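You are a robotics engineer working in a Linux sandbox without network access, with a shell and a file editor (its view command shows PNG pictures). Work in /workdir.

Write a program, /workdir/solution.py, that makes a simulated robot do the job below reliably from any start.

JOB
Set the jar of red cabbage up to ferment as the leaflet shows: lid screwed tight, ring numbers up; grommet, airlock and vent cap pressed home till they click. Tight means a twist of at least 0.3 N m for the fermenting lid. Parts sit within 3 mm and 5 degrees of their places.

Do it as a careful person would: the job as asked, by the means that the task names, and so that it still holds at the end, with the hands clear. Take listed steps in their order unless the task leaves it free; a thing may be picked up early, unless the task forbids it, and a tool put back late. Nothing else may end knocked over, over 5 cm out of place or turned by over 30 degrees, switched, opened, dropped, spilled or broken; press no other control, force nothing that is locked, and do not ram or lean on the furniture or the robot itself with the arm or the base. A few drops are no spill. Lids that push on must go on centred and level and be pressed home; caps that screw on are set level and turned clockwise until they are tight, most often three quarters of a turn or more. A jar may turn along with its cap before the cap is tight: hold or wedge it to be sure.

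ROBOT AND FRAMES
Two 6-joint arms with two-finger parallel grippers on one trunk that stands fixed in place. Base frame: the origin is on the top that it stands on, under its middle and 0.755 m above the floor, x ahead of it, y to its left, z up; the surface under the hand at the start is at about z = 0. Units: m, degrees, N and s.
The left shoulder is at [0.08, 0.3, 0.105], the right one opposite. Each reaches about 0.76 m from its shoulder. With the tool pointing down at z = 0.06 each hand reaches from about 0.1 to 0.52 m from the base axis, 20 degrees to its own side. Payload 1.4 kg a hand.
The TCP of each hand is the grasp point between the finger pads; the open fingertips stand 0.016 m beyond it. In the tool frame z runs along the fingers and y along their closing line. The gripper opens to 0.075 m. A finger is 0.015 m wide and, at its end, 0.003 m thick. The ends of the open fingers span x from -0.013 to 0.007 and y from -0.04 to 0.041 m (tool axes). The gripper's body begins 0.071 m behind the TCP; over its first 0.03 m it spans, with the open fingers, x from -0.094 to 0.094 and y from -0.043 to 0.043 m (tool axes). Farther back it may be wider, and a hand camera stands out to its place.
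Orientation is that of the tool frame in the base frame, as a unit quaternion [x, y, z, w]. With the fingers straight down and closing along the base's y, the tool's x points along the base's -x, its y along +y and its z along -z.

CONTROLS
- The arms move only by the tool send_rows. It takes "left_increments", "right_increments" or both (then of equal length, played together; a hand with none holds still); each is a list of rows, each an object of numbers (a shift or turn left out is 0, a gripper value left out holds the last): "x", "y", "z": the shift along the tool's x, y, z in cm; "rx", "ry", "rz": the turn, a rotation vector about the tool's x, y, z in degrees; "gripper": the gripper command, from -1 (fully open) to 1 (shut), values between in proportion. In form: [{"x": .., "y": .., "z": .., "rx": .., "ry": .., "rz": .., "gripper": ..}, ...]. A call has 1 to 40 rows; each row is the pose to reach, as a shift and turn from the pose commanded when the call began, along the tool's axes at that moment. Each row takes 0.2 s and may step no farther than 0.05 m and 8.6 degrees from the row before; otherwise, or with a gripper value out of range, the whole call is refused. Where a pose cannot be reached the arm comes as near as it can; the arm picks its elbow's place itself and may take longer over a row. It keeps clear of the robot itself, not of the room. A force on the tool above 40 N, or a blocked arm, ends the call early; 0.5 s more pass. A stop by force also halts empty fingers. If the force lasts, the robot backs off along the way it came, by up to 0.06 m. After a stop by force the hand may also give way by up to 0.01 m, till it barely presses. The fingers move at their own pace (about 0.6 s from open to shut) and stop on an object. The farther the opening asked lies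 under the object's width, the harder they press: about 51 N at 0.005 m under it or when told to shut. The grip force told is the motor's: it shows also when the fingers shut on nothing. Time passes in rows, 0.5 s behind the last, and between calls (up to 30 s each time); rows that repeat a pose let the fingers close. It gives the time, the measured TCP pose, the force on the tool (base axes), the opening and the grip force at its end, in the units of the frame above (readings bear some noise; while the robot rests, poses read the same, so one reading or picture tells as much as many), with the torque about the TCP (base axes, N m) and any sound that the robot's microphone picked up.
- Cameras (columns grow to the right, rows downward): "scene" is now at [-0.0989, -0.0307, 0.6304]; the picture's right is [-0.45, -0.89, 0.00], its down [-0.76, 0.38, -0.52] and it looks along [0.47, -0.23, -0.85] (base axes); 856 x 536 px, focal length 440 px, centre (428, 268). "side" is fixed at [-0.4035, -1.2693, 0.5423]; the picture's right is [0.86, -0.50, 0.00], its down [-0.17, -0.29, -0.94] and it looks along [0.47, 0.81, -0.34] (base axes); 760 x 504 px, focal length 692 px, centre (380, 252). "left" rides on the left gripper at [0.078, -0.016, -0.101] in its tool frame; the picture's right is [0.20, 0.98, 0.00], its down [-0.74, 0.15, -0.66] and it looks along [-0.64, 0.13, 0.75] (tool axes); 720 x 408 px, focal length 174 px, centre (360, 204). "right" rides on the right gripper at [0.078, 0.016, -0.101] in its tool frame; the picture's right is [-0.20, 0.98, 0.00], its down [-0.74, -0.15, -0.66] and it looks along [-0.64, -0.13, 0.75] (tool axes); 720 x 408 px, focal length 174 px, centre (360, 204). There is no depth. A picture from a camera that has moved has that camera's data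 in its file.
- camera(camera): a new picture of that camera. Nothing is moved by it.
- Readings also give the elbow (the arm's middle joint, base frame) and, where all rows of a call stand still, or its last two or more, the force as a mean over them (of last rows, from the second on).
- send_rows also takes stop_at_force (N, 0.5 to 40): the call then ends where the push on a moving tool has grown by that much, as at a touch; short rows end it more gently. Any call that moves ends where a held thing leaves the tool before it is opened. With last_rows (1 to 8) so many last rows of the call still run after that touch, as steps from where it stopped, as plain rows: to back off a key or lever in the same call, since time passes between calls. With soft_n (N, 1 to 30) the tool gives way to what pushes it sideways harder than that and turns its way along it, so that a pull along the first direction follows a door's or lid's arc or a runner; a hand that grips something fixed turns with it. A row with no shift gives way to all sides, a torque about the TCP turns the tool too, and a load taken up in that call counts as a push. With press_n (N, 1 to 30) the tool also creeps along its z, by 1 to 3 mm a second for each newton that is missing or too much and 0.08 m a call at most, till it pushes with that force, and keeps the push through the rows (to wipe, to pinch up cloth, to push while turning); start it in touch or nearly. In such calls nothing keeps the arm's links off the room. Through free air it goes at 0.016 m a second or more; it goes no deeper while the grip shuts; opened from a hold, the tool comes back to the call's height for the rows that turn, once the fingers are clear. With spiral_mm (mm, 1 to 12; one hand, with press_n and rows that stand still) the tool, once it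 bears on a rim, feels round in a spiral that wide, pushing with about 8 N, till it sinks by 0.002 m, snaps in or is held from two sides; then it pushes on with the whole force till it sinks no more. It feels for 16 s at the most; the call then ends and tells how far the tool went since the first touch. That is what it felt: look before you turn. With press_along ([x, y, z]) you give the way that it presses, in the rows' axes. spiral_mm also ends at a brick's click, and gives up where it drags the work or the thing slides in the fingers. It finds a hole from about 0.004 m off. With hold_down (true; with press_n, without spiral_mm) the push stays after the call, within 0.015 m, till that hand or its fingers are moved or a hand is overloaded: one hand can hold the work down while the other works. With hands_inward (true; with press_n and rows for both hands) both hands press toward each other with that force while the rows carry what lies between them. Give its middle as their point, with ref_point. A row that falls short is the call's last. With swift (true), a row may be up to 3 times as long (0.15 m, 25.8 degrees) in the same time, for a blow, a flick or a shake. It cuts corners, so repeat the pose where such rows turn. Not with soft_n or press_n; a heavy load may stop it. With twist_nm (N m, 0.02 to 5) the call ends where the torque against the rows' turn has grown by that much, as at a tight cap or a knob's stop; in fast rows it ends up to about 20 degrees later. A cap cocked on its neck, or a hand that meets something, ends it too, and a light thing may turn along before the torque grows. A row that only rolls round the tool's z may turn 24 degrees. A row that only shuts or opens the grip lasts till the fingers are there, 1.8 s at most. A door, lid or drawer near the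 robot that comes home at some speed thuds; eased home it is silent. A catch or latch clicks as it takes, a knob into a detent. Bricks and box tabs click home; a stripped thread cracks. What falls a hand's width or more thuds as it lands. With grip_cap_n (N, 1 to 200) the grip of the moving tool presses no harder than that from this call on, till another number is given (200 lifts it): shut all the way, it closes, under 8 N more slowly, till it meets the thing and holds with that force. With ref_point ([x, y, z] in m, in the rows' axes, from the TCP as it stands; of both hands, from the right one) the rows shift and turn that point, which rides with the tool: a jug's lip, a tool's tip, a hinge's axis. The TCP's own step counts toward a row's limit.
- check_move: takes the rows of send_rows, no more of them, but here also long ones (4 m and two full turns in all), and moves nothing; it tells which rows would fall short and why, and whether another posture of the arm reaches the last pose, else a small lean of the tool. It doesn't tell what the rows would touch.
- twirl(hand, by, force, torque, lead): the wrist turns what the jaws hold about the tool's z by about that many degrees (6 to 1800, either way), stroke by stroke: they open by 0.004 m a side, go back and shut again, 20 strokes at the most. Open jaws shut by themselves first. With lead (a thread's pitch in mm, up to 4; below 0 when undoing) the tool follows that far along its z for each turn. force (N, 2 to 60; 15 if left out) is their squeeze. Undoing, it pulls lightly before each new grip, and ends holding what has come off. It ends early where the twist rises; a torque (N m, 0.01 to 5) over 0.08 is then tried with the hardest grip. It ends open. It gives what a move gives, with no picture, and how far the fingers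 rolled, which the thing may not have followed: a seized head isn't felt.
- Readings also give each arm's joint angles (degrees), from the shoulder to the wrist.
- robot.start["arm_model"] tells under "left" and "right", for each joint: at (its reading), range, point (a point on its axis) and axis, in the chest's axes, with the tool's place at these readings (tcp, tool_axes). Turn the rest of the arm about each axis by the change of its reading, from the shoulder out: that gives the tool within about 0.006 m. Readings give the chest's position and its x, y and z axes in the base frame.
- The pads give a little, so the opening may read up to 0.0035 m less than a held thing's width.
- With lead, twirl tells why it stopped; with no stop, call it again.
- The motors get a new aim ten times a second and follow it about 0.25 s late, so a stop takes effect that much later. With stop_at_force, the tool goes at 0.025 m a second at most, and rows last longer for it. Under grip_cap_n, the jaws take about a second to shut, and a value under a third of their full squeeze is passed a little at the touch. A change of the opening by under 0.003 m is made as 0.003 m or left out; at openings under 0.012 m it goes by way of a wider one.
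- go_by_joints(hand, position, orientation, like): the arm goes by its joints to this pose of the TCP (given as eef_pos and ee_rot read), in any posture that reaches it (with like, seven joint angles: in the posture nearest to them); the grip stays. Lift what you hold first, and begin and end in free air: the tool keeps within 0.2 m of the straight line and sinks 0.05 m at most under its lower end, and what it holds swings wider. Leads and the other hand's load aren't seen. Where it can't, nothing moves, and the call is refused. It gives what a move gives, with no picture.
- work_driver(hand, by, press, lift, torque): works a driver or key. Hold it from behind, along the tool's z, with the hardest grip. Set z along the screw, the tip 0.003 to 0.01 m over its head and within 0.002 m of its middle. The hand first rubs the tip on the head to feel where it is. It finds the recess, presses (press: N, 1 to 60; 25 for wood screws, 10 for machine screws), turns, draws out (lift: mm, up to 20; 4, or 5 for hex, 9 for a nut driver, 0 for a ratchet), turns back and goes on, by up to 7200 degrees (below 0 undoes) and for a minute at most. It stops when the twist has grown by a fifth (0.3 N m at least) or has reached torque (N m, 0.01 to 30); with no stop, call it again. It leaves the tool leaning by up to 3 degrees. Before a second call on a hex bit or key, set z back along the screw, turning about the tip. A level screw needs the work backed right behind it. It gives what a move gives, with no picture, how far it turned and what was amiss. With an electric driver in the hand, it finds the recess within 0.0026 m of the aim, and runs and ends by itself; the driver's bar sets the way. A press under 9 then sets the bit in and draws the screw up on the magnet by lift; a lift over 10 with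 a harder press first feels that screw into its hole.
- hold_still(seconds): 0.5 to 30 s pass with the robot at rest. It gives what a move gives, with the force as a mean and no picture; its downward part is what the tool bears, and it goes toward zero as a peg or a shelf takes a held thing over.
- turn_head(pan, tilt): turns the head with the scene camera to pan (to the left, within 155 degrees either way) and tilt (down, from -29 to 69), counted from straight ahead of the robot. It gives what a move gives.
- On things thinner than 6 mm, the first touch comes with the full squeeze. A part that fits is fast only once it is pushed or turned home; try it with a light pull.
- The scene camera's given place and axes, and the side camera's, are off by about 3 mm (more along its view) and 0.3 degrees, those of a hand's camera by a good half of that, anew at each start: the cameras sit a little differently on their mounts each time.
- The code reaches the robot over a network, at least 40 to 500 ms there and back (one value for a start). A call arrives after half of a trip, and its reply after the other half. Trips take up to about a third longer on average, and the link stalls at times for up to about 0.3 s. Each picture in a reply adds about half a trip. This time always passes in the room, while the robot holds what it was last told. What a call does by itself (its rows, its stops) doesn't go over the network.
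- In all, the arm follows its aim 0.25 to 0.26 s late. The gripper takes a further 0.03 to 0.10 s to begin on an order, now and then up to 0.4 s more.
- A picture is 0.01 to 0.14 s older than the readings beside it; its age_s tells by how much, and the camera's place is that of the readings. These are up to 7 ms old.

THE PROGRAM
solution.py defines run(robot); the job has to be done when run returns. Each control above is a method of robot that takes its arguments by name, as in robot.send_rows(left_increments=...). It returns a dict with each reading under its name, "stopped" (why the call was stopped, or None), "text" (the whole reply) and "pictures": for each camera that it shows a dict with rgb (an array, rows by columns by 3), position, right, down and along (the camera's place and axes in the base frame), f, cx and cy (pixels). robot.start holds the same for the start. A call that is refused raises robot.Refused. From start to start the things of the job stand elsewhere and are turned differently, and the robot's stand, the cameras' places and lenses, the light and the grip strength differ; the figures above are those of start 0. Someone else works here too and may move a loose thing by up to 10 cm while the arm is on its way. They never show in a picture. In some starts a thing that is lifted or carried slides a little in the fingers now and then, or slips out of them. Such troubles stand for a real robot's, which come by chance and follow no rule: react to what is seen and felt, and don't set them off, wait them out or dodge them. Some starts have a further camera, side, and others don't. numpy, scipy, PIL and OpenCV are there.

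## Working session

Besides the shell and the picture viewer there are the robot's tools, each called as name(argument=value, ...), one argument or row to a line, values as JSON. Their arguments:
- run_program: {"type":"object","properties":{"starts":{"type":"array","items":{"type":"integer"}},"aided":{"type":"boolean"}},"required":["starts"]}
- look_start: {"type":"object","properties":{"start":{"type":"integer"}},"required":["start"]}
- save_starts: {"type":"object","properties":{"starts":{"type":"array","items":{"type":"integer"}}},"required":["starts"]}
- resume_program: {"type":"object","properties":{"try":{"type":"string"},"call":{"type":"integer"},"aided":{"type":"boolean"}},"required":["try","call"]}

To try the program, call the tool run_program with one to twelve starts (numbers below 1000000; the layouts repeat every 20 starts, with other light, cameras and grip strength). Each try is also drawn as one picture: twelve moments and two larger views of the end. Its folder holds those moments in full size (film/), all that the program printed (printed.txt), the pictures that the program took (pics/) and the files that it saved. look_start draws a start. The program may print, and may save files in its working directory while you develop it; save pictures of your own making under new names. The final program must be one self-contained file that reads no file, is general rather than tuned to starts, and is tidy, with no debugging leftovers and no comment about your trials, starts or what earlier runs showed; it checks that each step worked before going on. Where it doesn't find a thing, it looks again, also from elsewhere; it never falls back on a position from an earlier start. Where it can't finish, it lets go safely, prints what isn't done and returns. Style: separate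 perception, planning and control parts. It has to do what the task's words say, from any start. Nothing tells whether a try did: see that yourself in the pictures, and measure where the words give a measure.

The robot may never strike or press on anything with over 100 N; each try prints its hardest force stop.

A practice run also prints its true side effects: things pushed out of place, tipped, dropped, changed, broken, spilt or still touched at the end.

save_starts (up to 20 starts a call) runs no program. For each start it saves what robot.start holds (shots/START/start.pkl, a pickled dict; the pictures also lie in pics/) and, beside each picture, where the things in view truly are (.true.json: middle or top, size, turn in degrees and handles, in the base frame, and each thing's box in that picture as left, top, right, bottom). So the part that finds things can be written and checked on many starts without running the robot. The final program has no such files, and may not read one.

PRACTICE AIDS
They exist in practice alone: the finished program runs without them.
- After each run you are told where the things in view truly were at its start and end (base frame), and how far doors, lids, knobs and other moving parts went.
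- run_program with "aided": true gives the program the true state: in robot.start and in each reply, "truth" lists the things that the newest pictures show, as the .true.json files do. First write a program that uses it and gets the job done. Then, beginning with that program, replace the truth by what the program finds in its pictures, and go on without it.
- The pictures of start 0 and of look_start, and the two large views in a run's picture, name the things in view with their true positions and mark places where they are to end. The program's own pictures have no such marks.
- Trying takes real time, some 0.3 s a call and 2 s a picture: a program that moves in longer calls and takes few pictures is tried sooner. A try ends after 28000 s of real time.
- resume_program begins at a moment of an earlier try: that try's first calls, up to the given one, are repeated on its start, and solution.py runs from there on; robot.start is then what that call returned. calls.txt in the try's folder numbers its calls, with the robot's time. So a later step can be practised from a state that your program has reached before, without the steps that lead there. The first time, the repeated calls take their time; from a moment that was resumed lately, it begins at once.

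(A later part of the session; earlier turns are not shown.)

```bash
cd /workdir && ls && cat dev/build.sh dev/final.sh && wc -l src/*.py
```

```text
__pycache__
dev
kin0.py
kin1.py
pics
runs
shots
solution.py
src
start0
v
#!/bin/bash
# build.sh [extra files]: concatenates src + extras into solution.py
cd /workdir; cat src/p*.py "$@" > solution.py; python3 -m py_compile solution.py && wc -l solution.py
#!/bin/bash
# final.sh: builds the tidy solution.py (no DEV lines)
cd /workdir; cat src/p*.py | grep -v '# DEV$' > solution.py; python3 -m py_compile solution.py && wc -l solution.py; grep -nE "\b(say|note|tell|truly|mark|begin|finish|in_tool)\(|DEV|debug" solution.py; awk 'length>125' solution.py | wc -l
   171 src/p0_geometry.py
   157 src/p1_things.py
   118 src/p1_z_parts.py
   241 src/p2_robot.py
   266 src/p3_views.py
   468 src/p4_parts.py
   536 src/p5_plan.py
   202 src/p6_control.py
   878 src/p7_job.py
  3037 total
```

```bash
cd /workdir && cat src/p7_job.py
```

```text
# ======================================================================================
# The job
# ======================================================================================

FIRST_POSTURE = (0, 0.3, 0.2, 20)
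SURVEY = ((25, 0.4, 0.26, 35, 30, -20), (55, 0.22, 0.2, 15, -20), (0, 0.25, 0.2, 16))
SECOND_SURVEY = ((-25, 0.36, 0.24, 32), (5, 0.42, 0.22, 32), (38, 0.42, 0.27, 40, -25, 20), (80, 0.17, 0.22, 18),
                 (25, 0.2, 0.22, 18, 30), (-60, 0.2, 0.22, 18))
HEAD_TURNS = ((0, 60), (-25, 58), (25, 58), (0, 45))
CERTAIN, SURE, LIKELY, PLAUSIBLE, FAINT = 0.65, 0.55, 0.48, 0.4, 0.25
FIRM, LOOSE = spread_of(0.3 * MM, 0.25 * DEG), spread_of(2 * MM, 3 * DEG)
IN_HAND = spread_of(np.array([2, 0.8, 2]) * MM, np.array([1.5, 3, 1.5]) * DEG)
UNTOUCHED = spread_of(0.7 * MM, 0.5 * DEG)
TIGHT, FREE_TWIST = 0.5, 0.15
THREAD = 6 * MM  # How far the lid sinks while it is screwed on.
ATTEMPTS, MOST_GRASPS, MOST_PRESSINGS = 8, 12, 4


class Missing(Trouble):
    """A part is not found from anywhere."""


SNAGS = (Trouble, ArithmeticError, LookupError, ValueError, cv2.error)  # A fit or a plan can also break down.


class Room:
    """What is known of where the things are, and safe ways for the arms among them."""

    def __init__(self, rig):
        self.rig, self.rng = rig, np.random.default_rng(0)
        trunk = [HEAD_POST] + [PEDESTAL.moved(pose(hand.arm.foot)) for hand in rig.hands.values()]
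        trunk = [block.moved(rig.sight.base) for block in trunk]
        self.fixed = [BOARD, HOLDER, CABBAGE, JAR_WALL, *SOCKETS, *BACKDROP, *trunk]
        self.taken_up = [LEAFLET_STAND.grown(4 * MM), *trunk]
        self.loose, self.handled, self.views, self.clicks_due = {}, set(), [], 0
        self.lookalikes = {part: [] for part in PARTS}
        self.placed = {JAR: Sighting(JAR, home(JAR), FIRM)}

    def solids(self, *but):
        return [sighting.solid for part, sighting in (*self.loose.items(), *self.placed.items())
                if part not in (JAR, *but)]

    def obstacles(self, hand, *but):
        other = self.rig.other(hand)
        held = [other.carried] if other.part and other.part not in but else []
        return self.fixed + self.solids(*but) + held + clearing(other.model, other.q, other.opening)

    def screens(self, part):
        """What may hide a loose part from the cameras."""
        return self.solids(part) + SOCKETS + SCREENS

    def planner(self, step, failed=()):
        base_pose = self.placed[step.base].T if step.base in self.placed else home(step.base)
        return Planner(self.rig.sight.models, step, base_pose, self.fixed + self.solids(step.part), failed)

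    def landmarks(self):
        """The placed parts that show from outside and stay where they are."""
        shown = (LID, RING, GROMMET, AIRLOCK) if LID in self.placed else (JAR,)
        return [self.placed[part] for part in shown if part in self.placed]

    def look(self, camera, picture=None):
        held = [hand.carried for hand in self.rig.hands.values() if hand.part]
        return self.rig.look(camera, self.solids() + held, picture)

    def try_move(self, hand, q):
        """Takes an arm to a posture, round whatever is in the way. Tells whether there was a way."""
        if hand.lost:
            hand.jump(hand.q)
        nodes = route(hand.body, hand.q, q, self.obstacles(hand), self.rng)
        if nodes is not None:
            hand.travel(nodes, (24 if hand.part else 32) * MM)
        return nodes is not None

    def move(self, hand, q):
        if not self.try_move(hand, q):
            raise Trouble(f"the {hand.side} arm finds no free way")

    def park(self, hand):
        q = standing(hand.model, hand.side, *PARKED)
        if np.abs(hand.q - q).max() > 5 * DEG:
            self.move(hand, q)

    def withdraw(self, hand):
        """Draws a hand away from whatever it is close to."""
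        body, obstacles = hand.body, self.obstacles(hand)
        for needed, distance in ((15 * MM, 40 * MM), (15 * MM, 25 * MM), (10 * MM, 25 * MM)):
            close = body.gaps(hand.q, obstacles)[0, :len(obstacles)].min() < needed
            tool = way_out(body, hand.tool, distance, obstacles) if close else None
            if tool is not None:
                hand.glide(tool)

    def take(self, hand, part, hold, width):
        """Shuts the fingers on a part."""
        hand.grip(0, STEP_OF[part].squeeze)
        say("  closed %.1f force %.1f" % (hand.opening / MM, hand.reading("grasp_force")))  # DEV
        if not max(width - (10 if part is GROMMET else 5) * MM, width / 3) < hand.opening < width + 3 * MM:
            hand.grip(width + 12 * MM)
            raise Trouble(f"the fingers did not close on the {part.name}")
        hand.part, hand.hold, hand.width, hand.taken_at = part, hold, width, hand.tool
        del self.loose[part]
        self.handled.add(part)

    def release(self, hand, spare=10 * MM, frame=np.eye(4)):
        """Lets go of a part and notes where that leaves it; the frame takes the world to how the hand sees it."""
        if hand.load.any():
            hand.ease()
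        self.loose[hand.part] = Sighting(hand.part, inverse(frame) @ hand.tool @ hand.hold, LOOSE)
        hand.part = None
        hand.grip(hand.width + spare)

    def set_down(self, hand):
        """Puts a held part on a free spot of the board or, if there is none for it, back where it was."""
        part = hand.part
        way = self.planner(STEP_OF[part]).setting_down(Grasp(hand.side, hand.hold, hand.width))
        tool, spare = (way.tool, way.opening - way.width) if way else (hand.taken_at, 10 * MM)
        say("  setting down at", (tool @ hand.hold)[:3, 3] / MM, (tool @ hand.hold)[:3, 2], "cost", way and way.cost)  # DEV
        self.park(self.rig.other(hand))
        self.move(hand, hand.joints_for(backed(tool, HOVER)))
        hand.glide(backed(tool, 15 * MM), 15 * MM)
        self.look(hand.side)
        hand.glide(backed(tool, -2 * MM), 4 * MM)
        self.release(hand, spare)
        self.loose[part] = Sighting(part, tool @ hand.hold, LOOSE)
        hand.glide(backed(tool, HOVER), 15 * MM)
        self.views = []

    def watch(self, hand, points, line, elevation, hiding=(), keep_clear=()):
        """Brings a hand's camera to where it sees some points well. Tells whether there was such a place."""
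        postures = vantages(hand.model, self.rig.sight.lenses[hand.side], points, line, elevation,
                            [HOLDER, CABBAGE, *hiding], [*self.obstacles(hand), *keep_clear], self.rng)
        return any(self.try_move(hand, q) for q in postures[:5])

    def tour(self, postures):
        """Looks over the table from both hands and from the head."""
        for hand in self.rig.hands.values():
            self.park(self.rig.other(hand))
            for posture in postures:
                q = standing(hand.model, hand.side, *posture)
                free = hand.arm.margin(q) > 2 * DEG and hand.body.gaps(q, self.obstacles(hand)).min() > TRAVEL_GAP
                if free and self.try_move(hand, q):
                    self.views.append(self.look(hand.side))
            self.park(hand)
            self.views.append(self.look(hand.side))
        self.views.append(self.look("scene"))

    def survey(self, start_pictures):
        self.views = [self.look(camera, start_pictures[camera]) for camera in ("scene", *SIDES)]
        for hand in self.rig.hands.values():
            hand.jump(standing(hand.model, hand.side, *FIRST_POSTURE))
        self.tour(SURVEY)
        for part in PARTS:
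            self.spot(part, self.views)

    def spot(self, part, views):
        """Searches the views for a part and notes where it is. Tells how sure that is."""
        self.loose.pop(part, None)
        sighting = search(part, views, self.screens(part), self.taken_up + self.lookalikes[part], part in self.handled)
        say("spot", part.name, sighting and tell(sighting))  # DEV
        if sighting is None or sighting.quality < PLAUSIBLE or sighting.match < 0.3:
            return 0.0
        self.loose[part] = sighting
        return sighting.quality

    def close_views(self, points, line, elevation, hiding=(), keep_clear=()):
        """Views of some points from each hand that gets close to them, and from the head."""
        views = []
        for hand in self.rig.hands.values():
            self.park(self.rig.other(hand))
            if self.watch(hand, points, line, elevation, hiding, keep_clear):
                views.append(self.look(hand.side))
        return views + [self.look("scene")]

    def look_closer(self, part):
        """Finds a part anew, with the help of close views of where it is taken to be. A float that
        lies on its side is looked at from an end."""
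        known, others = self.loose[part], self.screens(part)
        line = unit(known.axis * (1, 1, 0)) if part is FLOAT and abs(known.axis[Z]) < 0.5 else None
        earlier = sharpest(self.views, known.place, 2, others) if self.views else []
        views = self.close_views(known.solid.corners, line, (45 if line is None else 35) * DEG, self.solids(part))
        self.views += views
        fits = (examine(part, views + earlier, known.place, others, part in self.handled),
                righted(fit_resting(known, views + earlier, others), known))
        sighting = self.loose[part] = max(fits, key=lambda fit: fit.quality)
        say("closer", len(views), tell(sighting), sighting.ends_told)  # DEV
        if known.aloft and sighting.quality < PLAUSIBLE:
            del self.loose[part]
        elif not known.aloft and sighting.quality < LIKELY and self.spot(part, views) < LIKELY:
            self.loose.pop(part, None)
            self.lookalikes[part].append(Block.drum(*known.place[:2] / MM, 25, (0, 50)))

    def roam(self, part):
        """Looks for a part on the table, from ever more places. Tells how sure it is of what it found."""
        self.views = []
        for postures in (SURVEY, SECOND_SURVEY):
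            self.tour(postures)
            quality = self.spot(part, self.views)
            if quality > SURE:
                break
        return quality

    def find(self, part):
        """Where a loose part is; looks for it again if that isn't known."""
        if part not in self.loose:
            (self.recover if part in self.handled else self.roam)(part)
        if part not in self.loose:
            self.lookalikes[part] = []
            raise Missing(f"the {part.name} is nowhere to be seen")
        return self.loose[part]

    def recover(self, part):
        """Looks for a part that has got out of hand, first in and on the jar. A doubtful sighting there
        counts only if there is no better one on the table."""
        above = Block.drum(0, 0, 50, (100, home(part)[Z, 3] / MM + 50))
        views = self.close_views(apply(home(part), part.shape.corners), None, 32 * DEG, keep_clear=[above])
        sunk = sunk_float(views) if part is FLOAT else None
        sighting = search_jar(part, views, self.screens(part)) if sunk is None else Sighting(FLOAT, sunk, FIRM)
        note("on jar", [sighting]) if sighting else say("  not on the jar")  # DEV
        quality = 1.0 if sunk is not None else sighting.quality if sighting else 0.0
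        if quality > CERTAIN or quality > self.roam(part):
            self.loose[part], self.views = sighting, views

    def engaged(self, step, T):
        return step.engaged(self.placed[step.base].T, T)

    def empty_hands(self):
        """Makes both hands let go safely, whatever they were about, and parks them."""
        for hand in sorted(self.rig.hands.values(), key=lambda hand: hand.part is None):
            if hand.load.any():
                hand.ease()
            if hand.part:
                hand.grip(0, STEP_OF[hand.part].squeeze)
                if hand.opening < min(2.5 * MM, hand.width / 3):
                    say("  LOST", hand.part.name)  # DEV
                    hand.part = None
                elif self.engaged(STEP_OF[hand.part], hand.carried.T):
                    self.release(hand)
            self.withdraw(hand)
            if hand.part:
                self.set_down(hand)
            self.park(hand)


class Pick:
    """Takes hold of a loose part, so that it can be put in its place."""

    def __init__(self, room, step, failed):
        self.room, self.step, self.part, self.failed = room, step, step.part, failed
        self.views = []

    def plan(self):
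        """Gives a grasp and where the part goes with it. Before any detour, and where the sighting
        or the part's top is in doubt, it is looked at from close by."""
        room, part = self.room, self.part
        if len(self.failed) >= MOST_GRASPS:
            raise Trouble(f"no way of taking the {part.name} has worked")
        known = room.find(part)
        doubtful = 0 < known.quality < SURE or (part in FACES and not known.ends_told and known.axis[Z] < 0.5)
        grasp = None if doubtful else room.planner(self.step, self.failed).transfer(known.T)
        if grasp is None and len(self.views) < 2:
            room.look_closer(part)
            self.views = sharpest(room.views, room.find(part).place, 2, room.screens(part))
        plan = (grasp, "home") if grasp else room.planner(self.step, self.failed).plan(room.find(part).T)
        if plan is None and self.failed:
            self.failed.clear()
            plan = room.planner(self.step).plan(room.find(part).T)
        if plan is None:
            del room.loose[part]
            raise Trouble(f"no hand can take the {part.name}")
        say("grasp", {"home": "direct", "down": "SHIFT", "over": "OVER"}[plan[1]], plan[0].side, "lean %.0f width %.0f cost %.1f" % (np.arctan2(-plan[0].hold[0, 2], -plan[0].hold[2, 2]) / DEG, plan[0].width / MM, plan[0].cost))  # DEV
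        return plan

    def check(self, hand):
        """Looks at the part again. Gives its sighting, or None if it does not lie as it was thought to."""
        room = self.room
        known, others = room.loose[self.part], room.screens(self.part)
        view = room.look(hand.side)
        earlier = (self.views or room.views) and sharpest(self.views or room.views, known.place, 2, others)
        sighting = look_over(known, view, earlier, others)
        note("look", [sighting]) if sighting else say("  gone", view.n, truly(self.part))  # DEV
        found = sighting is not None and sighting.quality > PLAUSIBLE
        if found:
            room.loose[self.part] = sighting
            if norm(sighting.place - known.place) < 12 * MM and angle_between(sighting.axis, known.axis) < 20 * DEG:
                self.views.append(view)
                return sighting
        self.views, room.views = [], [view, room.look("scene")]
        if not found and known.aloft:
            del room.loose[self.part]
        elif not found:
            room.spot(self.part, room.views)
        return None

    def aim(self, hand, hold, sighting, tool):
        """The tool's pose for the part as it is now seen: tilted with it, unless that crowds the hand."""
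< truncated lines 297-566 >
...ns out to have slid in the fingers."""
        room, step, hand = self.room, self.step, self.hand
        for _ in range(3):
            planned = hand.hold
            self.like, cost = best_placing(hand.model, step, planned, self.base_pose, room.fixed + room.solids())
            if not np.isfinite(cost):
                break
            above = hand.model.joints_for(np.array([self.tool_at(step.entry + gap * MM) for gap in (26, 20, 14)]))
            room.park(room.rig.other(hand))
            room.move(hand, above[(hand.arm.margin(above) > 2 * DEG).argmax()])
            self.post_watcher()
            self.measure()
            if angle_between(planned[:3, Z], hand.hold[:3, Z]) < 7 * DEG:
                return
        raise Trouble(f"the {self.part.name} cannot be put in as it is held")

    def sides(self):
        """The sides toward which the arm can dip the part, best first."""
        hand, axis, tool = self.hand, self.axis, self.tool_at(self.step.entry)
        closing = unit(tool[:3, Y] - axis * (tool[:3, Y] @ axis))
        around = TURNS[::9]
        lows = np.outer(np.cos(around), closing) + np.outer(np.sin(around), np.cross(axis, closing))
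        tools = np.array([[slanted(tool, self.foot, axis, low, self.slant, 0)] for low in lows])
        cost = Body(hand.model, hand.opening).cost(tools, self.room.obstacles(hand), -1 * MM) + 2 * np.abs(np.sin(around))
        return list(lows[np.argsort(cost)][:np.isfinite(cost).sum()])

    def try_straight(self):
        """Lowers the part as it is to sit."""
        step = self.step
        self.hand.glide(self.tool_at(step.entry + 4 * MM), 6 * MM)
        self.poise(self.tool_at(step.entry + 3 * MM), 1 * MM)
        self.measure()
        self.poise(self.tool_at(step.entry + 3 * MM), min(0.35 * step.play, 0.7 * MM))
        force = 0 if step.finish == "drop" else 2
        self.stroke([self.tool_at(step.entry - depth * MM) for depth in (2, 8 - force)], np.outer((0, -force), self.axis))

    def try_slanted(self, low):
        """Dips one side of the part past the rim, draws it against the wall there and rights it."""
        step, dip = self.step, abs(self.step.bore) * np.sin(self.slant)
        aside = np.sign(step.bore) * (step.play + 1.5 * MM)

        def tool(height, slant, shift):
            return slanted(self.tool_at(step.entry + height), self.foot, self.axis, low, slant, shift)

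        self.hand.glide(tool(dip + 3 * MM, self.slant, aside), 6 * MM)
        self.measure()
        self.poise(tool(dip + 2 * MM, self.slant, aside), 0.7 * MM)
        down, across = -self.axis, -np.sign(step.bore) * low
        self.stroke([tool(-1.5 * MM, self.slant, aside), tool(-2.5 * MM, self.slant, -aside),
                     tool(-4 * MM, 0.3 * self.slant, -0.5 * aside), tool(-6 * MM, 0, 0)],
                    [1.0 * down, 1.5 * down + 2 * across, 3 * down + 1.5 * across, 3 * down])

    def enter(self):
        """Lowers the part till it overlaps its base; where it catches on the rim, lifts it and aims anew.
        A close fit is entered at a slant, but on the jar only if need be, since that jolts what lies in it."""
        hand, step = self.hand, self.step
        sides, straight_tries = self.sides()[:4], 3 if step.base is JAR else 2 * (step.play > 1.5 * MM)
        for low in [None] * straight_tries + sides + [None] + sides:
            if low is None:
                self.try_straight()
            else:
                self.try_slanted(low)
            say("  lowered", low, self.offset / MM, hand.reading("wrist_force"))  # DEV
            self.measure()
            if self.engaged:
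                return
            if self.offset[Z] < step.seat - 6 * MM:
                break
            hand.ease()
            hand.glide(backed(hand.tool, max(step.entry - self.offset[Z], 0) + 6 * MM))
        raise Trouble(f"the {self.part.name} does not go in")

    def centre(self):
        """Lowers a part that nothing guides, again till it is in the middle. The weight takes the plate along."""
        hand, lowest = self.hand, deepest(self.step, self.hand.hold)
        if self.part is WEIGHT:
            self.room.placed[PLATE] = Sighting(PLATE, home(PLATE), LOOSE)
        for tolerance in np.array([2.5] if self.part is PLATE else [1.2, 1.4, 1.6, 1.8]) * MM:
            hand.glide(self.tool_at(lowest + 3 * MM), 5 * MM)
            self.measure(self.part is PLATE)
            self.poise(self.tool_at(lowest + 2 * MM), 0.5 * MM)
            self.stroke([self.tool_at(lowest - 1.5 * MM)], [-self.axis])
            self.measure(self.part is PLATE)
            if norm(self.offset[:2]) < tolerance:
                break

    def aim_drop(self):
        """Holds a part that is to drop into its place as deep as the fingers can, and in the very middle."""
        lowest = deepest(self.step, self.hand.hold)
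        for tolerance in np.array([0.6, 0.7, 0.8, 0.9, 1.1, 1.3]) * MM:
            self.poise(self.tool_at(lowest), 0.4 * MM)
            self.measure()
            middle = (inverse(self.base_pose) @ self.hand.tool @ self.hand.hold)[:2, 3]
            if norm(middle) < tolerance and norm(self.offset[:2]) < tolerance + 0.5 * MM:
                break

    def seat(self):
        """Takes a guided part down till it bears."""
        bearing, height = self.step.seat + THREAD * (self.step.finish == "screw"), self.offset[Z]
        self.hand.glide(self.tool_at(np.clip(bearing - 2 * MM, height - 15 * MM, height)), 5 * MM)
        self.push(3)
        self.push(5)
        self.measure()

    def strokes(self, sense):
        """Turns the lid on and on (clockwise for a sense of -1), gripping anew where the wrist can go no
        farther. The hand gives way to where the jar holds the lid. After each move it yields how far that went
        and the twist against it, less that of free running."""
        hand, room, twists = self.hand, self.room, [FREE_TWIST]

        def swung(tool, angles):
            return self.base_pose @ turn(Z, angles) @ inverse(self.base_pose) @ tool

        def free(direction):
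            angles = direction * np.arange(0, 44) * 5 * DEG
            tools = np.stack([swung(self.tool_at(h), angles[1:]) for h in (self.step.seat, self.offset[Z])], 1)
            body, obstacles = Body(hand.model, hand.width + 10 * MM), room.obstacles(hand, LID)
            able = np.isfinite(body.cost(tools, obstacles, least_margin=3.5 * DEG))
            able[:2] |= able[2] & np.isfinite(body.cost(tools[:2], obstacles, -2 * MM, DEG))
            return angles[:np.logical_and.accumulate(able).sum() + 1]

        for _ in range(10):
            start, frame = hand.tool, self.frame
            self.like = start
            before, gone, span, twist = hand.q, 0.0, abs(free(sense)[-1]), 0.0
            while gone < span - DEG:
                step = min(span - gone, (19.5 if twist < 0.08 else 5 if twist < 0.22 else 2) * DEG)
                path = []
                for angle in gone + np.linspace(0, step, int(step / (7 * DEG)) + 2)[1:]:
                    self.like = swung(start, sense * angle)
                    path.append(hand.joints_for(self.tool_at(self.offset[Z] - 0.3 * MM)))
                hand.follow(np.array(path), hand.model.torques(np.array(path), self.foot, -4 * UP), before, 0)
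                before, gone = path[-1], gone + step
                self.frame = pose(0.5 * self.base_pose[:3, :2] @ self.offset[:2]) @ self.frame
                twists.append(-sense * hand.twist(self.base_pose[:3, 3]))
                twist = twists[-1] - np.clip(np.percentile(twists, 35), 0.05, 0.25)
                say("  turned %.0f lag %.1f twist %.2f net %.2f" % (gone / DEG, difference(hand.tool, self.like)[5] / DEG, twists[-1], twist), self.offset / MM, hand.reading("wrist_force"))  # DEV
                yield step, twist
            room.release(hand, frame=self.frame)
            self.like = hand.tool
            tools = swung(self.tool_at(self.offset[Z]), free(-sense))
            tools = pose(np.linspace(0, (frame - self.frame)[:3, 3], len(tools))) @ tools
            self.frame = frame
            hand.follow(hand.joints_for(tools))
            hand.reach(tools[-1], (1, 1, 1), 1.2 * MM)
            hand.grip(0, 5)
            room.take(hand, LID, inverse(hand.tool) @ self.frame @ room.loose[LID].T, hand.width)
            self.measure()

    def screw(self, task):
        """Turns the lid till it is tight. If it binds early, it is cocked: then it is turned back and started anew."""
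        self.room.park(self.room.rig.other(self.hand))
        self.watcher = "scene"
        for _ in range(3):
            before = 0.0
            for step, twist in self.strokes(-1):
                task.turned += step
                if twist > TIGHT and before > TIGHT / 3:
                    break
                before = twist
            else:
                break
            if task.turned > 240 * DEG:
                task.tight = True
                return
            for step, _ in self.strokes(1):
                task.turned -= step
                if task.turned < -60 * DEG:
                    break
            task.turned = 0.0
        raise Trouble("the lid does not get tight")

    def run(self, task):
        if self.engaged:
            self.post_watcher()
            self.measure()
        else:
            self.carry()
            self.enter()
        if self.step.finish == "loose":
            self.centre()
        elif self.step.finish == "drop":
            self.aim_drop()
        else:
            self.seat()
        if self.step.finish == "screw":
            self.screw(task)
        if self.part is AIRLOCK:
            self.click()
        self.room.release(self.hand, (10 if self.step.finish in ("loose", "screw") else 20) * MM, self.frame)
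        self.room.withdraw(self.hand)
        if self.step.finish == "screw":
            self.post_watcher()


class Task:
    """One step of the leaflet. It is taken up from wherever its part is, till it is seen to be done."""

    def __init__(self, room, step):
        self.room, self.step, self.part = room, step, step.part
        self.turned, self.tight = 0.0, False
        self.grasps, self.pressings = [], []
        if step.finish == "click":
            room.clicks_due = max(room.clicks_due, room.rig.clicks) + 1

    @property
    def fast(self):
        """Whether the part has been made fast, as far as it has to be."""
        clicked = self.room.rig.clicks >= self.room.clicks_due
        return {"click": clicked, "screw": self.tight}.get(self.step.finish, True)

    def check_place(self, sighting, attempt):
        """Raises Trouble unless the part is seen in its place. One that has clicked or is tight can be nowhere else."""
        miss = sighting.place - home(self.part)[:3, 3]
        slack = 3 * MM if self.part in (WEIGHT, RING) else 4.5 * MM
        aside = min(slack, (1.6 + 0.3 * attempt) * MM) if self.part is WEIGHT else slack
        tilt = angle_between(sighting.axis, UP)
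        say("  ended", miss / MM, "tilt %.1f" % (tilt / DEG), "fast", self.fast)  # DEV
        if norm(miss[:2]) > aside or abs(miss[Z]) > slack or tilt > max(4.5 * DEG, 0.6 * slack / self.part.shape.radius):
            raise Trouble(f"the {self.part.name} is not in its place")

    def put_in(self):
        """Does what is left to do to the part, and gives a sighting of it after that."""
        room, step = self.room, self.step
        known, work = room.find(self.part), None
        engaged = room.engaged(step, known.T)
        if engaged and step.finish == "drop" and known.place[Z] < home(self.part)[Z, 3] + 4 * MM:
            return known
        if not (engaged and step.finish in ("click", "set")):
            work = Fitting(room, step, Pick(room, step, self.grasps).run())
            work.run(self)
        if work is None or not self.fast:
            work = Pressing(room, step, self.pressings)
            work.run()
        return work.locate()

    def attempt(self, number):
        room, step = self.room, self.step
        if number:
            room.empty_hands()
            if step.finish == "drop" and self.part in room.loose and room.loose[self.part].aloft:
                del room.loose[self.part]
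        self.check_place(self.put_in(), number)
        if step is LEAFLET[-1]:
            room.empty_hands()
        if not self.fast and len(self.pressings) < MOST_PRESSINGS:
            raise Trouble(f"the {self.part.name} did not click")
        if not self.fast:
            print(f"The {self.part.name} is in its place and was pressed hard, but no click was heard.")
            room.clicks_due = room.rig.clicks
        seen = room.loose.pop(self.part)
        room.placed[self.part] = bedded(PLATE, seen.T) if self.part is PLATE else Sighting(self.part, home(self.part), FIRM)

    def run(self):
        missed = 0
        for number in range(ATTEMPTS):
            try:
                return self.attempt(number)
            except SNAGS as trouble:
                say("TROUBLE", trouble, truly(self.part), "" if isinstance(trouble, Trouble) else __import__("traceback").format_exc())  # DEV
                missed += isinstance(trouble, Missing)
                if number == ATTEMPTS - 1 or missed == 2:
                    raise


def prepare(robot):
    """Finds the board, if need be with the head turned, and then the parts."""
    rig = Rig(robot)
    pictures = dict(robot.start["pictures"])
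    for pan, tilt in HEAD_TURNS:
        if rig.sight.anchor(pictures["scene"]):
            room = Room(rig)
            begin(room)  # DEV
            room.survey(pictures)
            return room
        rig.call("turn_head", pan=pan, tilt=tilt)
        pictures["scene"] = rig.picture("scene")
    raise Trouble("the board is nowhere to be seen")


def secure(room, part):
    """Moves a part that could roll off the board before anything else is touched, and looks where it
    has got to. The job goes on whether or not that works."""
    failed = []
    for _ in range(3):
        if part in room.loose and at_brink(room.loose[part].T):
            try:
                Pick(room, STEP_OF[part], failed).move_aside()
            except SNAGS:
                say("TROUBLE", __import__("traceback").format_exc())  # DEV
                room.empty_hands()
            room.roam(part)


def run(robot):
    room, to_do = None, list(LEAFLET)
    try:
        room = prepare(robot)
        for part in ROLLERS:
            secure(room, part)
        to_do = [step for step in to_do if step.part not in room.placed]  # DEV
        while to_do:
            mark(to_do[0])  # DEV
            Task(room, to_do[0]).run()
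            to_do.pop(0)
    except SNAGS as trouble:
        print(f"Not done: {', '.join(step.part.name for step in to_do)} ({trouble})")
    try:
        if room:
            room.empty_hands()
    except SNAGS as trouble:
        print(f"The hands are not clear: {trouble}")
    finish()  # DEV
```

```bash
cd /workdir && sed -n 292,570p src/p7_job.py
```

```text
            room.spot(self.part, room.views)
        return None

    def aim(self, hand, hold, sighting, tool):
        """The tool's pose for the part as it is now seen: tilted with it, unless that crowds the hand."""
        tilted, pads = tool_for(sighting.seen, hold, tool), [(0, 0, 10 * MM)]
        shifted = pose((apply(tilted, pads) - apply(tool, pads))[0]) @ tool
        costs = hand.body.cost(np.array([[tilted], [shifted]]), self.room.obstacles(hand, self.part), *CRAMPED)
        return shifted if costs[1] + 1 < costs[0] else tilted

    def approach(self, hand, grasp):
        """Brings open fingers round the part. Gives its pose as the hand sees it, or None if it has moved."""
        room = self.room
        hand.spread(grasp.opening)
        room.move(hand, hand.joints_for(backed(grasp.tool, HOVER)))
        sighting = self.check(hand)
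        if sighting is None:
            return None
        better = best_grasp(hand.side, hand.model, grasp.hold, grasp.width, sighting.solid,
                            room.obstacles(hand, self.part), CRAMPED, self.failed[:-1])
        if not np.isfinite(better.cost):
            return None
        self.failed[-1] = better
        hand.spread(better.opening)
        tool = tool_for(sighting.seen, grasp.hold, better.tool)
        if angle_between(tool[:3, Y], grasp.tool[:3, Y]) > 12 * DEG:
            room.move(hand, hand.joints_for(backed(better.tool, HOVER)))
        top = sighting.solid.corners[:, Z].max() - apply(better.tool, FINGERTIP)[:, Z].min()
        hand.glide(backed(tool, top + 8 * MM), 15 * MM)
        for last in (False, True):
            sighting = self.check(hand)
            if sighting is None:
                hand.glide(backed(tool, HOVER), 15 * MM)
                return None
            tool = self.aim(hand, grasp.hold, sighting, tool)
            if last:
                hand.reach(tool, (0.7, 0.6, 1.0), 0.9 * MM)
            else:
                hand.glide(backed(tool, 1 * MM))
            say("  at grasp", in_tool(hand.tool, tool))  # DEV
            if norm((inverse(tool) @ hand.tool)[:3, 3] * (1, 0.5, 1)) > (4 if last else 12) * MM:
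                raise Trouble(f"the fingers do not get round the {self.part.name}")
        return sighting.seen

    def seize(self, grasp):
        """Takes hold of the part. Gives the hand, or None if the part has moved."""
        hand = self.room.rig.hands[grasp.side]
        if grasp.offer is None:
            self.room.park(self.room.rig.other(hand))
        self.failed.append(grasp)
        seen = self.approach(hand, grasp)
        if seen is None:
            self.failed.pop()
            return None
        hold, across_axis = inverse(hand.tool) @ seen, np.allclose(pinched(grasp.hold), grasp.hold)
        self.room.take(hand, self.part, pinched(hold) if across_axis else hold, grasp.width)
        return hand

    def hand_over(self, giver):
        """Has the other hand take the part in mid-air, and gives that hand."""
        room, part = self.room, self.part
        grasp = room.planner(self.step).meeting(Grasp(giver.side, giver.hold, giver.width))
        if grasp is None:
            raise Trouble(f"the hands find no place to pass the {part.name}")
        say("  meeting at", (grasp.tool @ grasp.hold)[:3, 3] / MM, (grasp.tool @ grasp.hold)[:3, 2], "cost", grasp.cost)  # DEV
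        room.move(giver, giver.joints_for(grasp.offer))
        room.views, self.views = [], [room.look(giver.side)]
        room.loose[part] = Sighting(part, giver.carried.T, LOOSE)
        try:
            for _ in range(3):
                taker = self.seize(grasp)
                if part not in room.loose:
                    break
        finally:
            room.loose.pop(part, None)
        if taker is None:
            raise Trouble(f"the {part.name} could not be passed to the other hand")
        giver.part = None
        giver.grip(giver.width + 12 * MM)
        giver.glide(giver.tool @ DRAWN_BACK)
        return taker

    def move_aside(self):
        """Carries the part to a roomy spot of the board."""
        planner = self.room.planner(self.step, self.failed)
        grasp = planner.detour(self.room.loose[self.part].T, ROOMY, planner.setting_down)
        say("securing", self.part.name, grasp and (grasp.side, grasp.width / MM, grasp.cost))  # DEV
        hand = grasp and self.seize(grasp)
        if hand:
            hand.glide(backed(hand.tool, HOVER - 10 * MM), 12 * MM)
            self.room.set_down(hand)

    def run(self):
        """Gives the hand that holds the part: lifted, unless it sits on its base already."""
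        room = self.room
        for _ in range(7):
            grasp, way = self.plan()
            hand = self.seize(grasp)
            if hand is None:
                continue
            if not (way == "home" and room.engaged(self.step, hand.carried.T)):
                hand.glide(backed(hand.tool, HOVER - 10 * MM), 12 * MM)
            if way != "down":
                return hand if way == "home" else self.hand_over(hand)
            room.set_down(hand)
            self.views = []
        raise Trouble(f"the {self.part.name} could not be approached")


class Work:
    """A hand at work on a part on the jar, while the other hand's camera watches from the side."""

    def __init__(self, room, step, hand):
        self.room, self.step, self.hand, self.part = room, step, hand, step.part
        self.watcher, self.frame, self.like = "scene", np.eye(4), hand.tool

    @property
    def base_pose(self):
        """The pose of what the part goes on, as this hand sees it."""
        return self.frame @ self.room.placed[self.step.base].T

    @property
    def axis(self):
        return self.base_pose[:3, Z]

    @property
    def foot(self):
        """The middle of the part's lower end in the tool frame."""
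        return apply(self.hand.hold, [(0, 0, -self.part.shape.height / 2)])[0]

    @property
    def offset(self):
        return self.step.offset(self.base_pose, self.hand.tool @ self.hand.hold)

    def tool_at(self, height):
        return tool_for(self.step.goal(self.base_pose, height), self.hand.hold, self.like)

    def post_watcher(self):
        """Brings the free hand's camera to the side of the work; failing that, the head has to watch."""
        room, step, hand = self.room, self.step, self.hand
        tools = np.array([self.tool_at(h) for h in (step.entry, deepest(step, hand.hold), step.entry + 30 * MM)])
        postures = [q for q in hand.model.joints_for(tools) if hand.arm.margin(q) > 0] + [hand.q]
        radius = min(self.part.shape.radius, step.base.shape.radius)
        height, around = grid(np.array([-30, 0, 0, 25]) * MM - self.part.shape.height / 2, TURNS[::9])
        points = apply(step.goal(self.base_pose, step.entry), Shape.revolve(np.c_[radius + 0 * height, height], around))
        line = unit(np.cross(UP, (tools[0] @ hand.model.lens())[:3, 3]))
        watcher = room.rig.other(hand)
        posted = room.watch(watcher, points, line, 22 * DEG, hand.model.blocks(postures[0], hand.opening),
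                            [block for q in postures for block in clearing(hand.model, q, hand.opening)])
        self.watcher = watcher.side if posted else "scene"
        say("  watcher", self.watcher)  # DEV

    def gauge(self, guess, *less_likely):
        """Measures the part, and the plate if that is its base, against the jar from both cameras."""
        room = self.room
        views, marks = [room.look(self.hand.side), room.look(self.watcher)], room.landmarks()
        aiming = self.step.base is PLATE and not room.engaged(self.step, inverse(self.frame) @ guess.T)
        if aiming:
            marks.append(room.placed[PLATE])
        others = room.solids(self.part, *[mark.part for mark in marks])
        fits = [gauge(start, marks, views, others) for start in (guess, *less_likely)]
        sighting, *marks = max(fits, key=lambda fit: fit[0].quality + 0.08 * (fit is fits[0]))
        note("measure" if guess.held else "inspect", [sighting, *marks], guess.T if guess.held else None)  # DEV
        self.frame = sighting.seen @ inverse(sighting.T)
        if aiming:
            room.placed[PLATE] = bedded(PLATE, marks[-1].T)
        return sighting

    def locate(self):
        """Measures the part where it has been left."""
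        room = self.room
        left = Sighting(self.part, room.loose[self.part].T, LOOSE)
        sighting = self.gauge(bedded(self.part, left.T), left) if self.step.finish == "loose" else self.gauge(left)
        room.loose[self.part] = sighting
        sunk = sunk_float(sighting.views) if self.part is FLOAT else None
        if sunk is not None:
            return Sighting(FLOAT, sunk, FIRM)
        if sighting.quality < (FAINT if self.part is PLATE else PLAUSIBLE):
            del room.loose[self.part]
            raise Trouble(f"the {self.part.name} is not where it was left")
        return sighting

    def poise(self, tool, tolerance):
        """Settles the part's foot where it would be with the tool at a pose; its height matters less."""
        hand = self.hand
        q = hand.joints_for(tool)
        rates = hand.arm.jacobian(hand.model.chain(q), apply(tool, [self.foot])[0])
        measure = np.r_[np.diag([1, 1, 0.4]) @ rates[:3], 0.015 * rates[3:5]]
        hand.settle(q, measure, tolerance, 4)
        say("  poised", measure @ (q - hand.q) / MM)  # DEV

    def stroke(self, tools, forces):
        """Takes the tool through some poses, bearing with a force at the part's foot in each."""
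        hand = self.hand
        shares = np.arange(1, 4 * len(tools) + 1) / 4
        ends = np.r_[[hand.q], hand.joints_for(np.array(tools))]
        path, forces = (np.transpose([np.interp(shares, np.arange(len(ends)), column) for column in table.T])
                        for table in (ends, np.r_[[np.zeros(3)], forces]))
        hand.follow(path, hand.model.torques(path, self.foot, forces))

    def push(self, force):
        """Presses the part along its base's axis."""
        hand = self.hand
        hand.press(hand.joints_for(self.tool_at(self.offset[Z])), self.foot, -force * self.axis)
        say("  pushed %.0f" % force, self.offset / MM, hand.reading("wrist_force"), "open %.1f" % (hand.opening / MM), truly(self.part))  # DEV

    def click(self):
        """Pushes ever harder till the part has clicked, and all under it that had come loose."""
        for force in np.arange(7, strength(self.hand.model, self.hand.tool, self.foot) + 0.1, 3):
            self.push(force)
            if self.room.rig.clicks >= self.room.clicks_due:
                break
        self.push(4)


class Pressing(Work):
    """Presses home, with the fingertips on its top, a part that sits on its base."""

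    def __init__(self, room, step, failed):
        top = along_axis(room.loose[step.part].place * UP, UP)
        plan = plan_pressing(room.rig.sight.models, step, top, room.fixed + room.solids(step.part, step.base), failed)
        if plan is None:
            raise Trouble(f"the {step.part.name} cannot be pressed")
        say("pressing", plan.side, "lean %.0f cost %.1f" % (np.arctan2(-plan.hold[0, 2], -plan.hold[2, 2]) / DEG, plan.cost))  # DEV
        super().__init__(room, step, room.rig.hands[plan.side])
        self.hand.hold, self.like = plan.hold, plan.tool
        failed.append(plan)

    def run(self):
        room, hand, step = self.room, self.hand, self.step
        room.park(room.rig.other(hand))
        hand.spread(step.crown)
        room.move(hand, hand.joints_for(backed(self.like, 20 * MM)))
        self.post_watcher()
        hand.glide(backed(self.like, 7 * MM))
        sighting = self.locate()
        if not room.engaged(step, sighting.T):
            raise Trouble(f"the {self.part.name} does not sit right to be pressed")
        height = step.offset(self.base_pose, sighting.seen)[Z]
        hand.glide(self.tool_at(height + 3 * MM))
        self.poise(self.tool_at(height + 3 * MM), 0.8 * MM)
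        self.stroke([self.tool_at(height), self.tool_at(height - 2 * MM)], np.outer((0, -4), self.axis))
        if step.finish == "click":
            self.click()
        hand.ease()
        hand.glide(backed(hand.tool, 18 * MM))
        hand.grip(40 * MM)


class Fitting(Work):
    """Brings a held part home and lets it go."""

    def __init__(self, room, step, hand):
        super().__init__(room, step, hand)
        self.slant = np.clip(2.5 * MM / abs(step.bore), 3 * DEG, 10 * DEG)

    @property
    def engaged(self):
        return self.step.engaged(self.base_pose, self.hand.tool @ self.hand.hold)

    def measure(self, untouched=False):
        """Finds how the part lies in the hand and where its base is. A part that has gone in untouched
        can hardly have moved in the hand, and may be hidden."""
        hand = self.hand
        untouched = untouched or (self.step.finish == "drop" and self.engaged)
        cov = in_axes_of(hand.tool) @ (UNTOUCHED if untouched else IN_HAND) @ in_axes_of(hand.tool).T
        held = self.gauge(Sighting(self.part, hand.tool @ (hand.hold if untouched else pinched(hand.hold)), cov, held=True))
        if held.quality > FAINT:
            hand.hold = inverse(hand.tool) @ held.seen
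        elif not untouched:
            raise Trouble(f"the {self.part.name} is not seen in the hand")
        say("  offset", self.offset / MM, "entry", self.step.entry / MM, "tilt %.1f" % (angle_between(held.axis, UP) / DEG))  # DEV

    def carry(self):
        """Brings the part over its base, anew if it turns out to have slid in the fingers."""
        room, step, hand = self.room, self.step, self.hand
        for _ in range(3):
            planned = hand.hold
            self.like, cost = best_placing(hand.model, step, planned, self.base_pose, room.fixed + room.solids())
```

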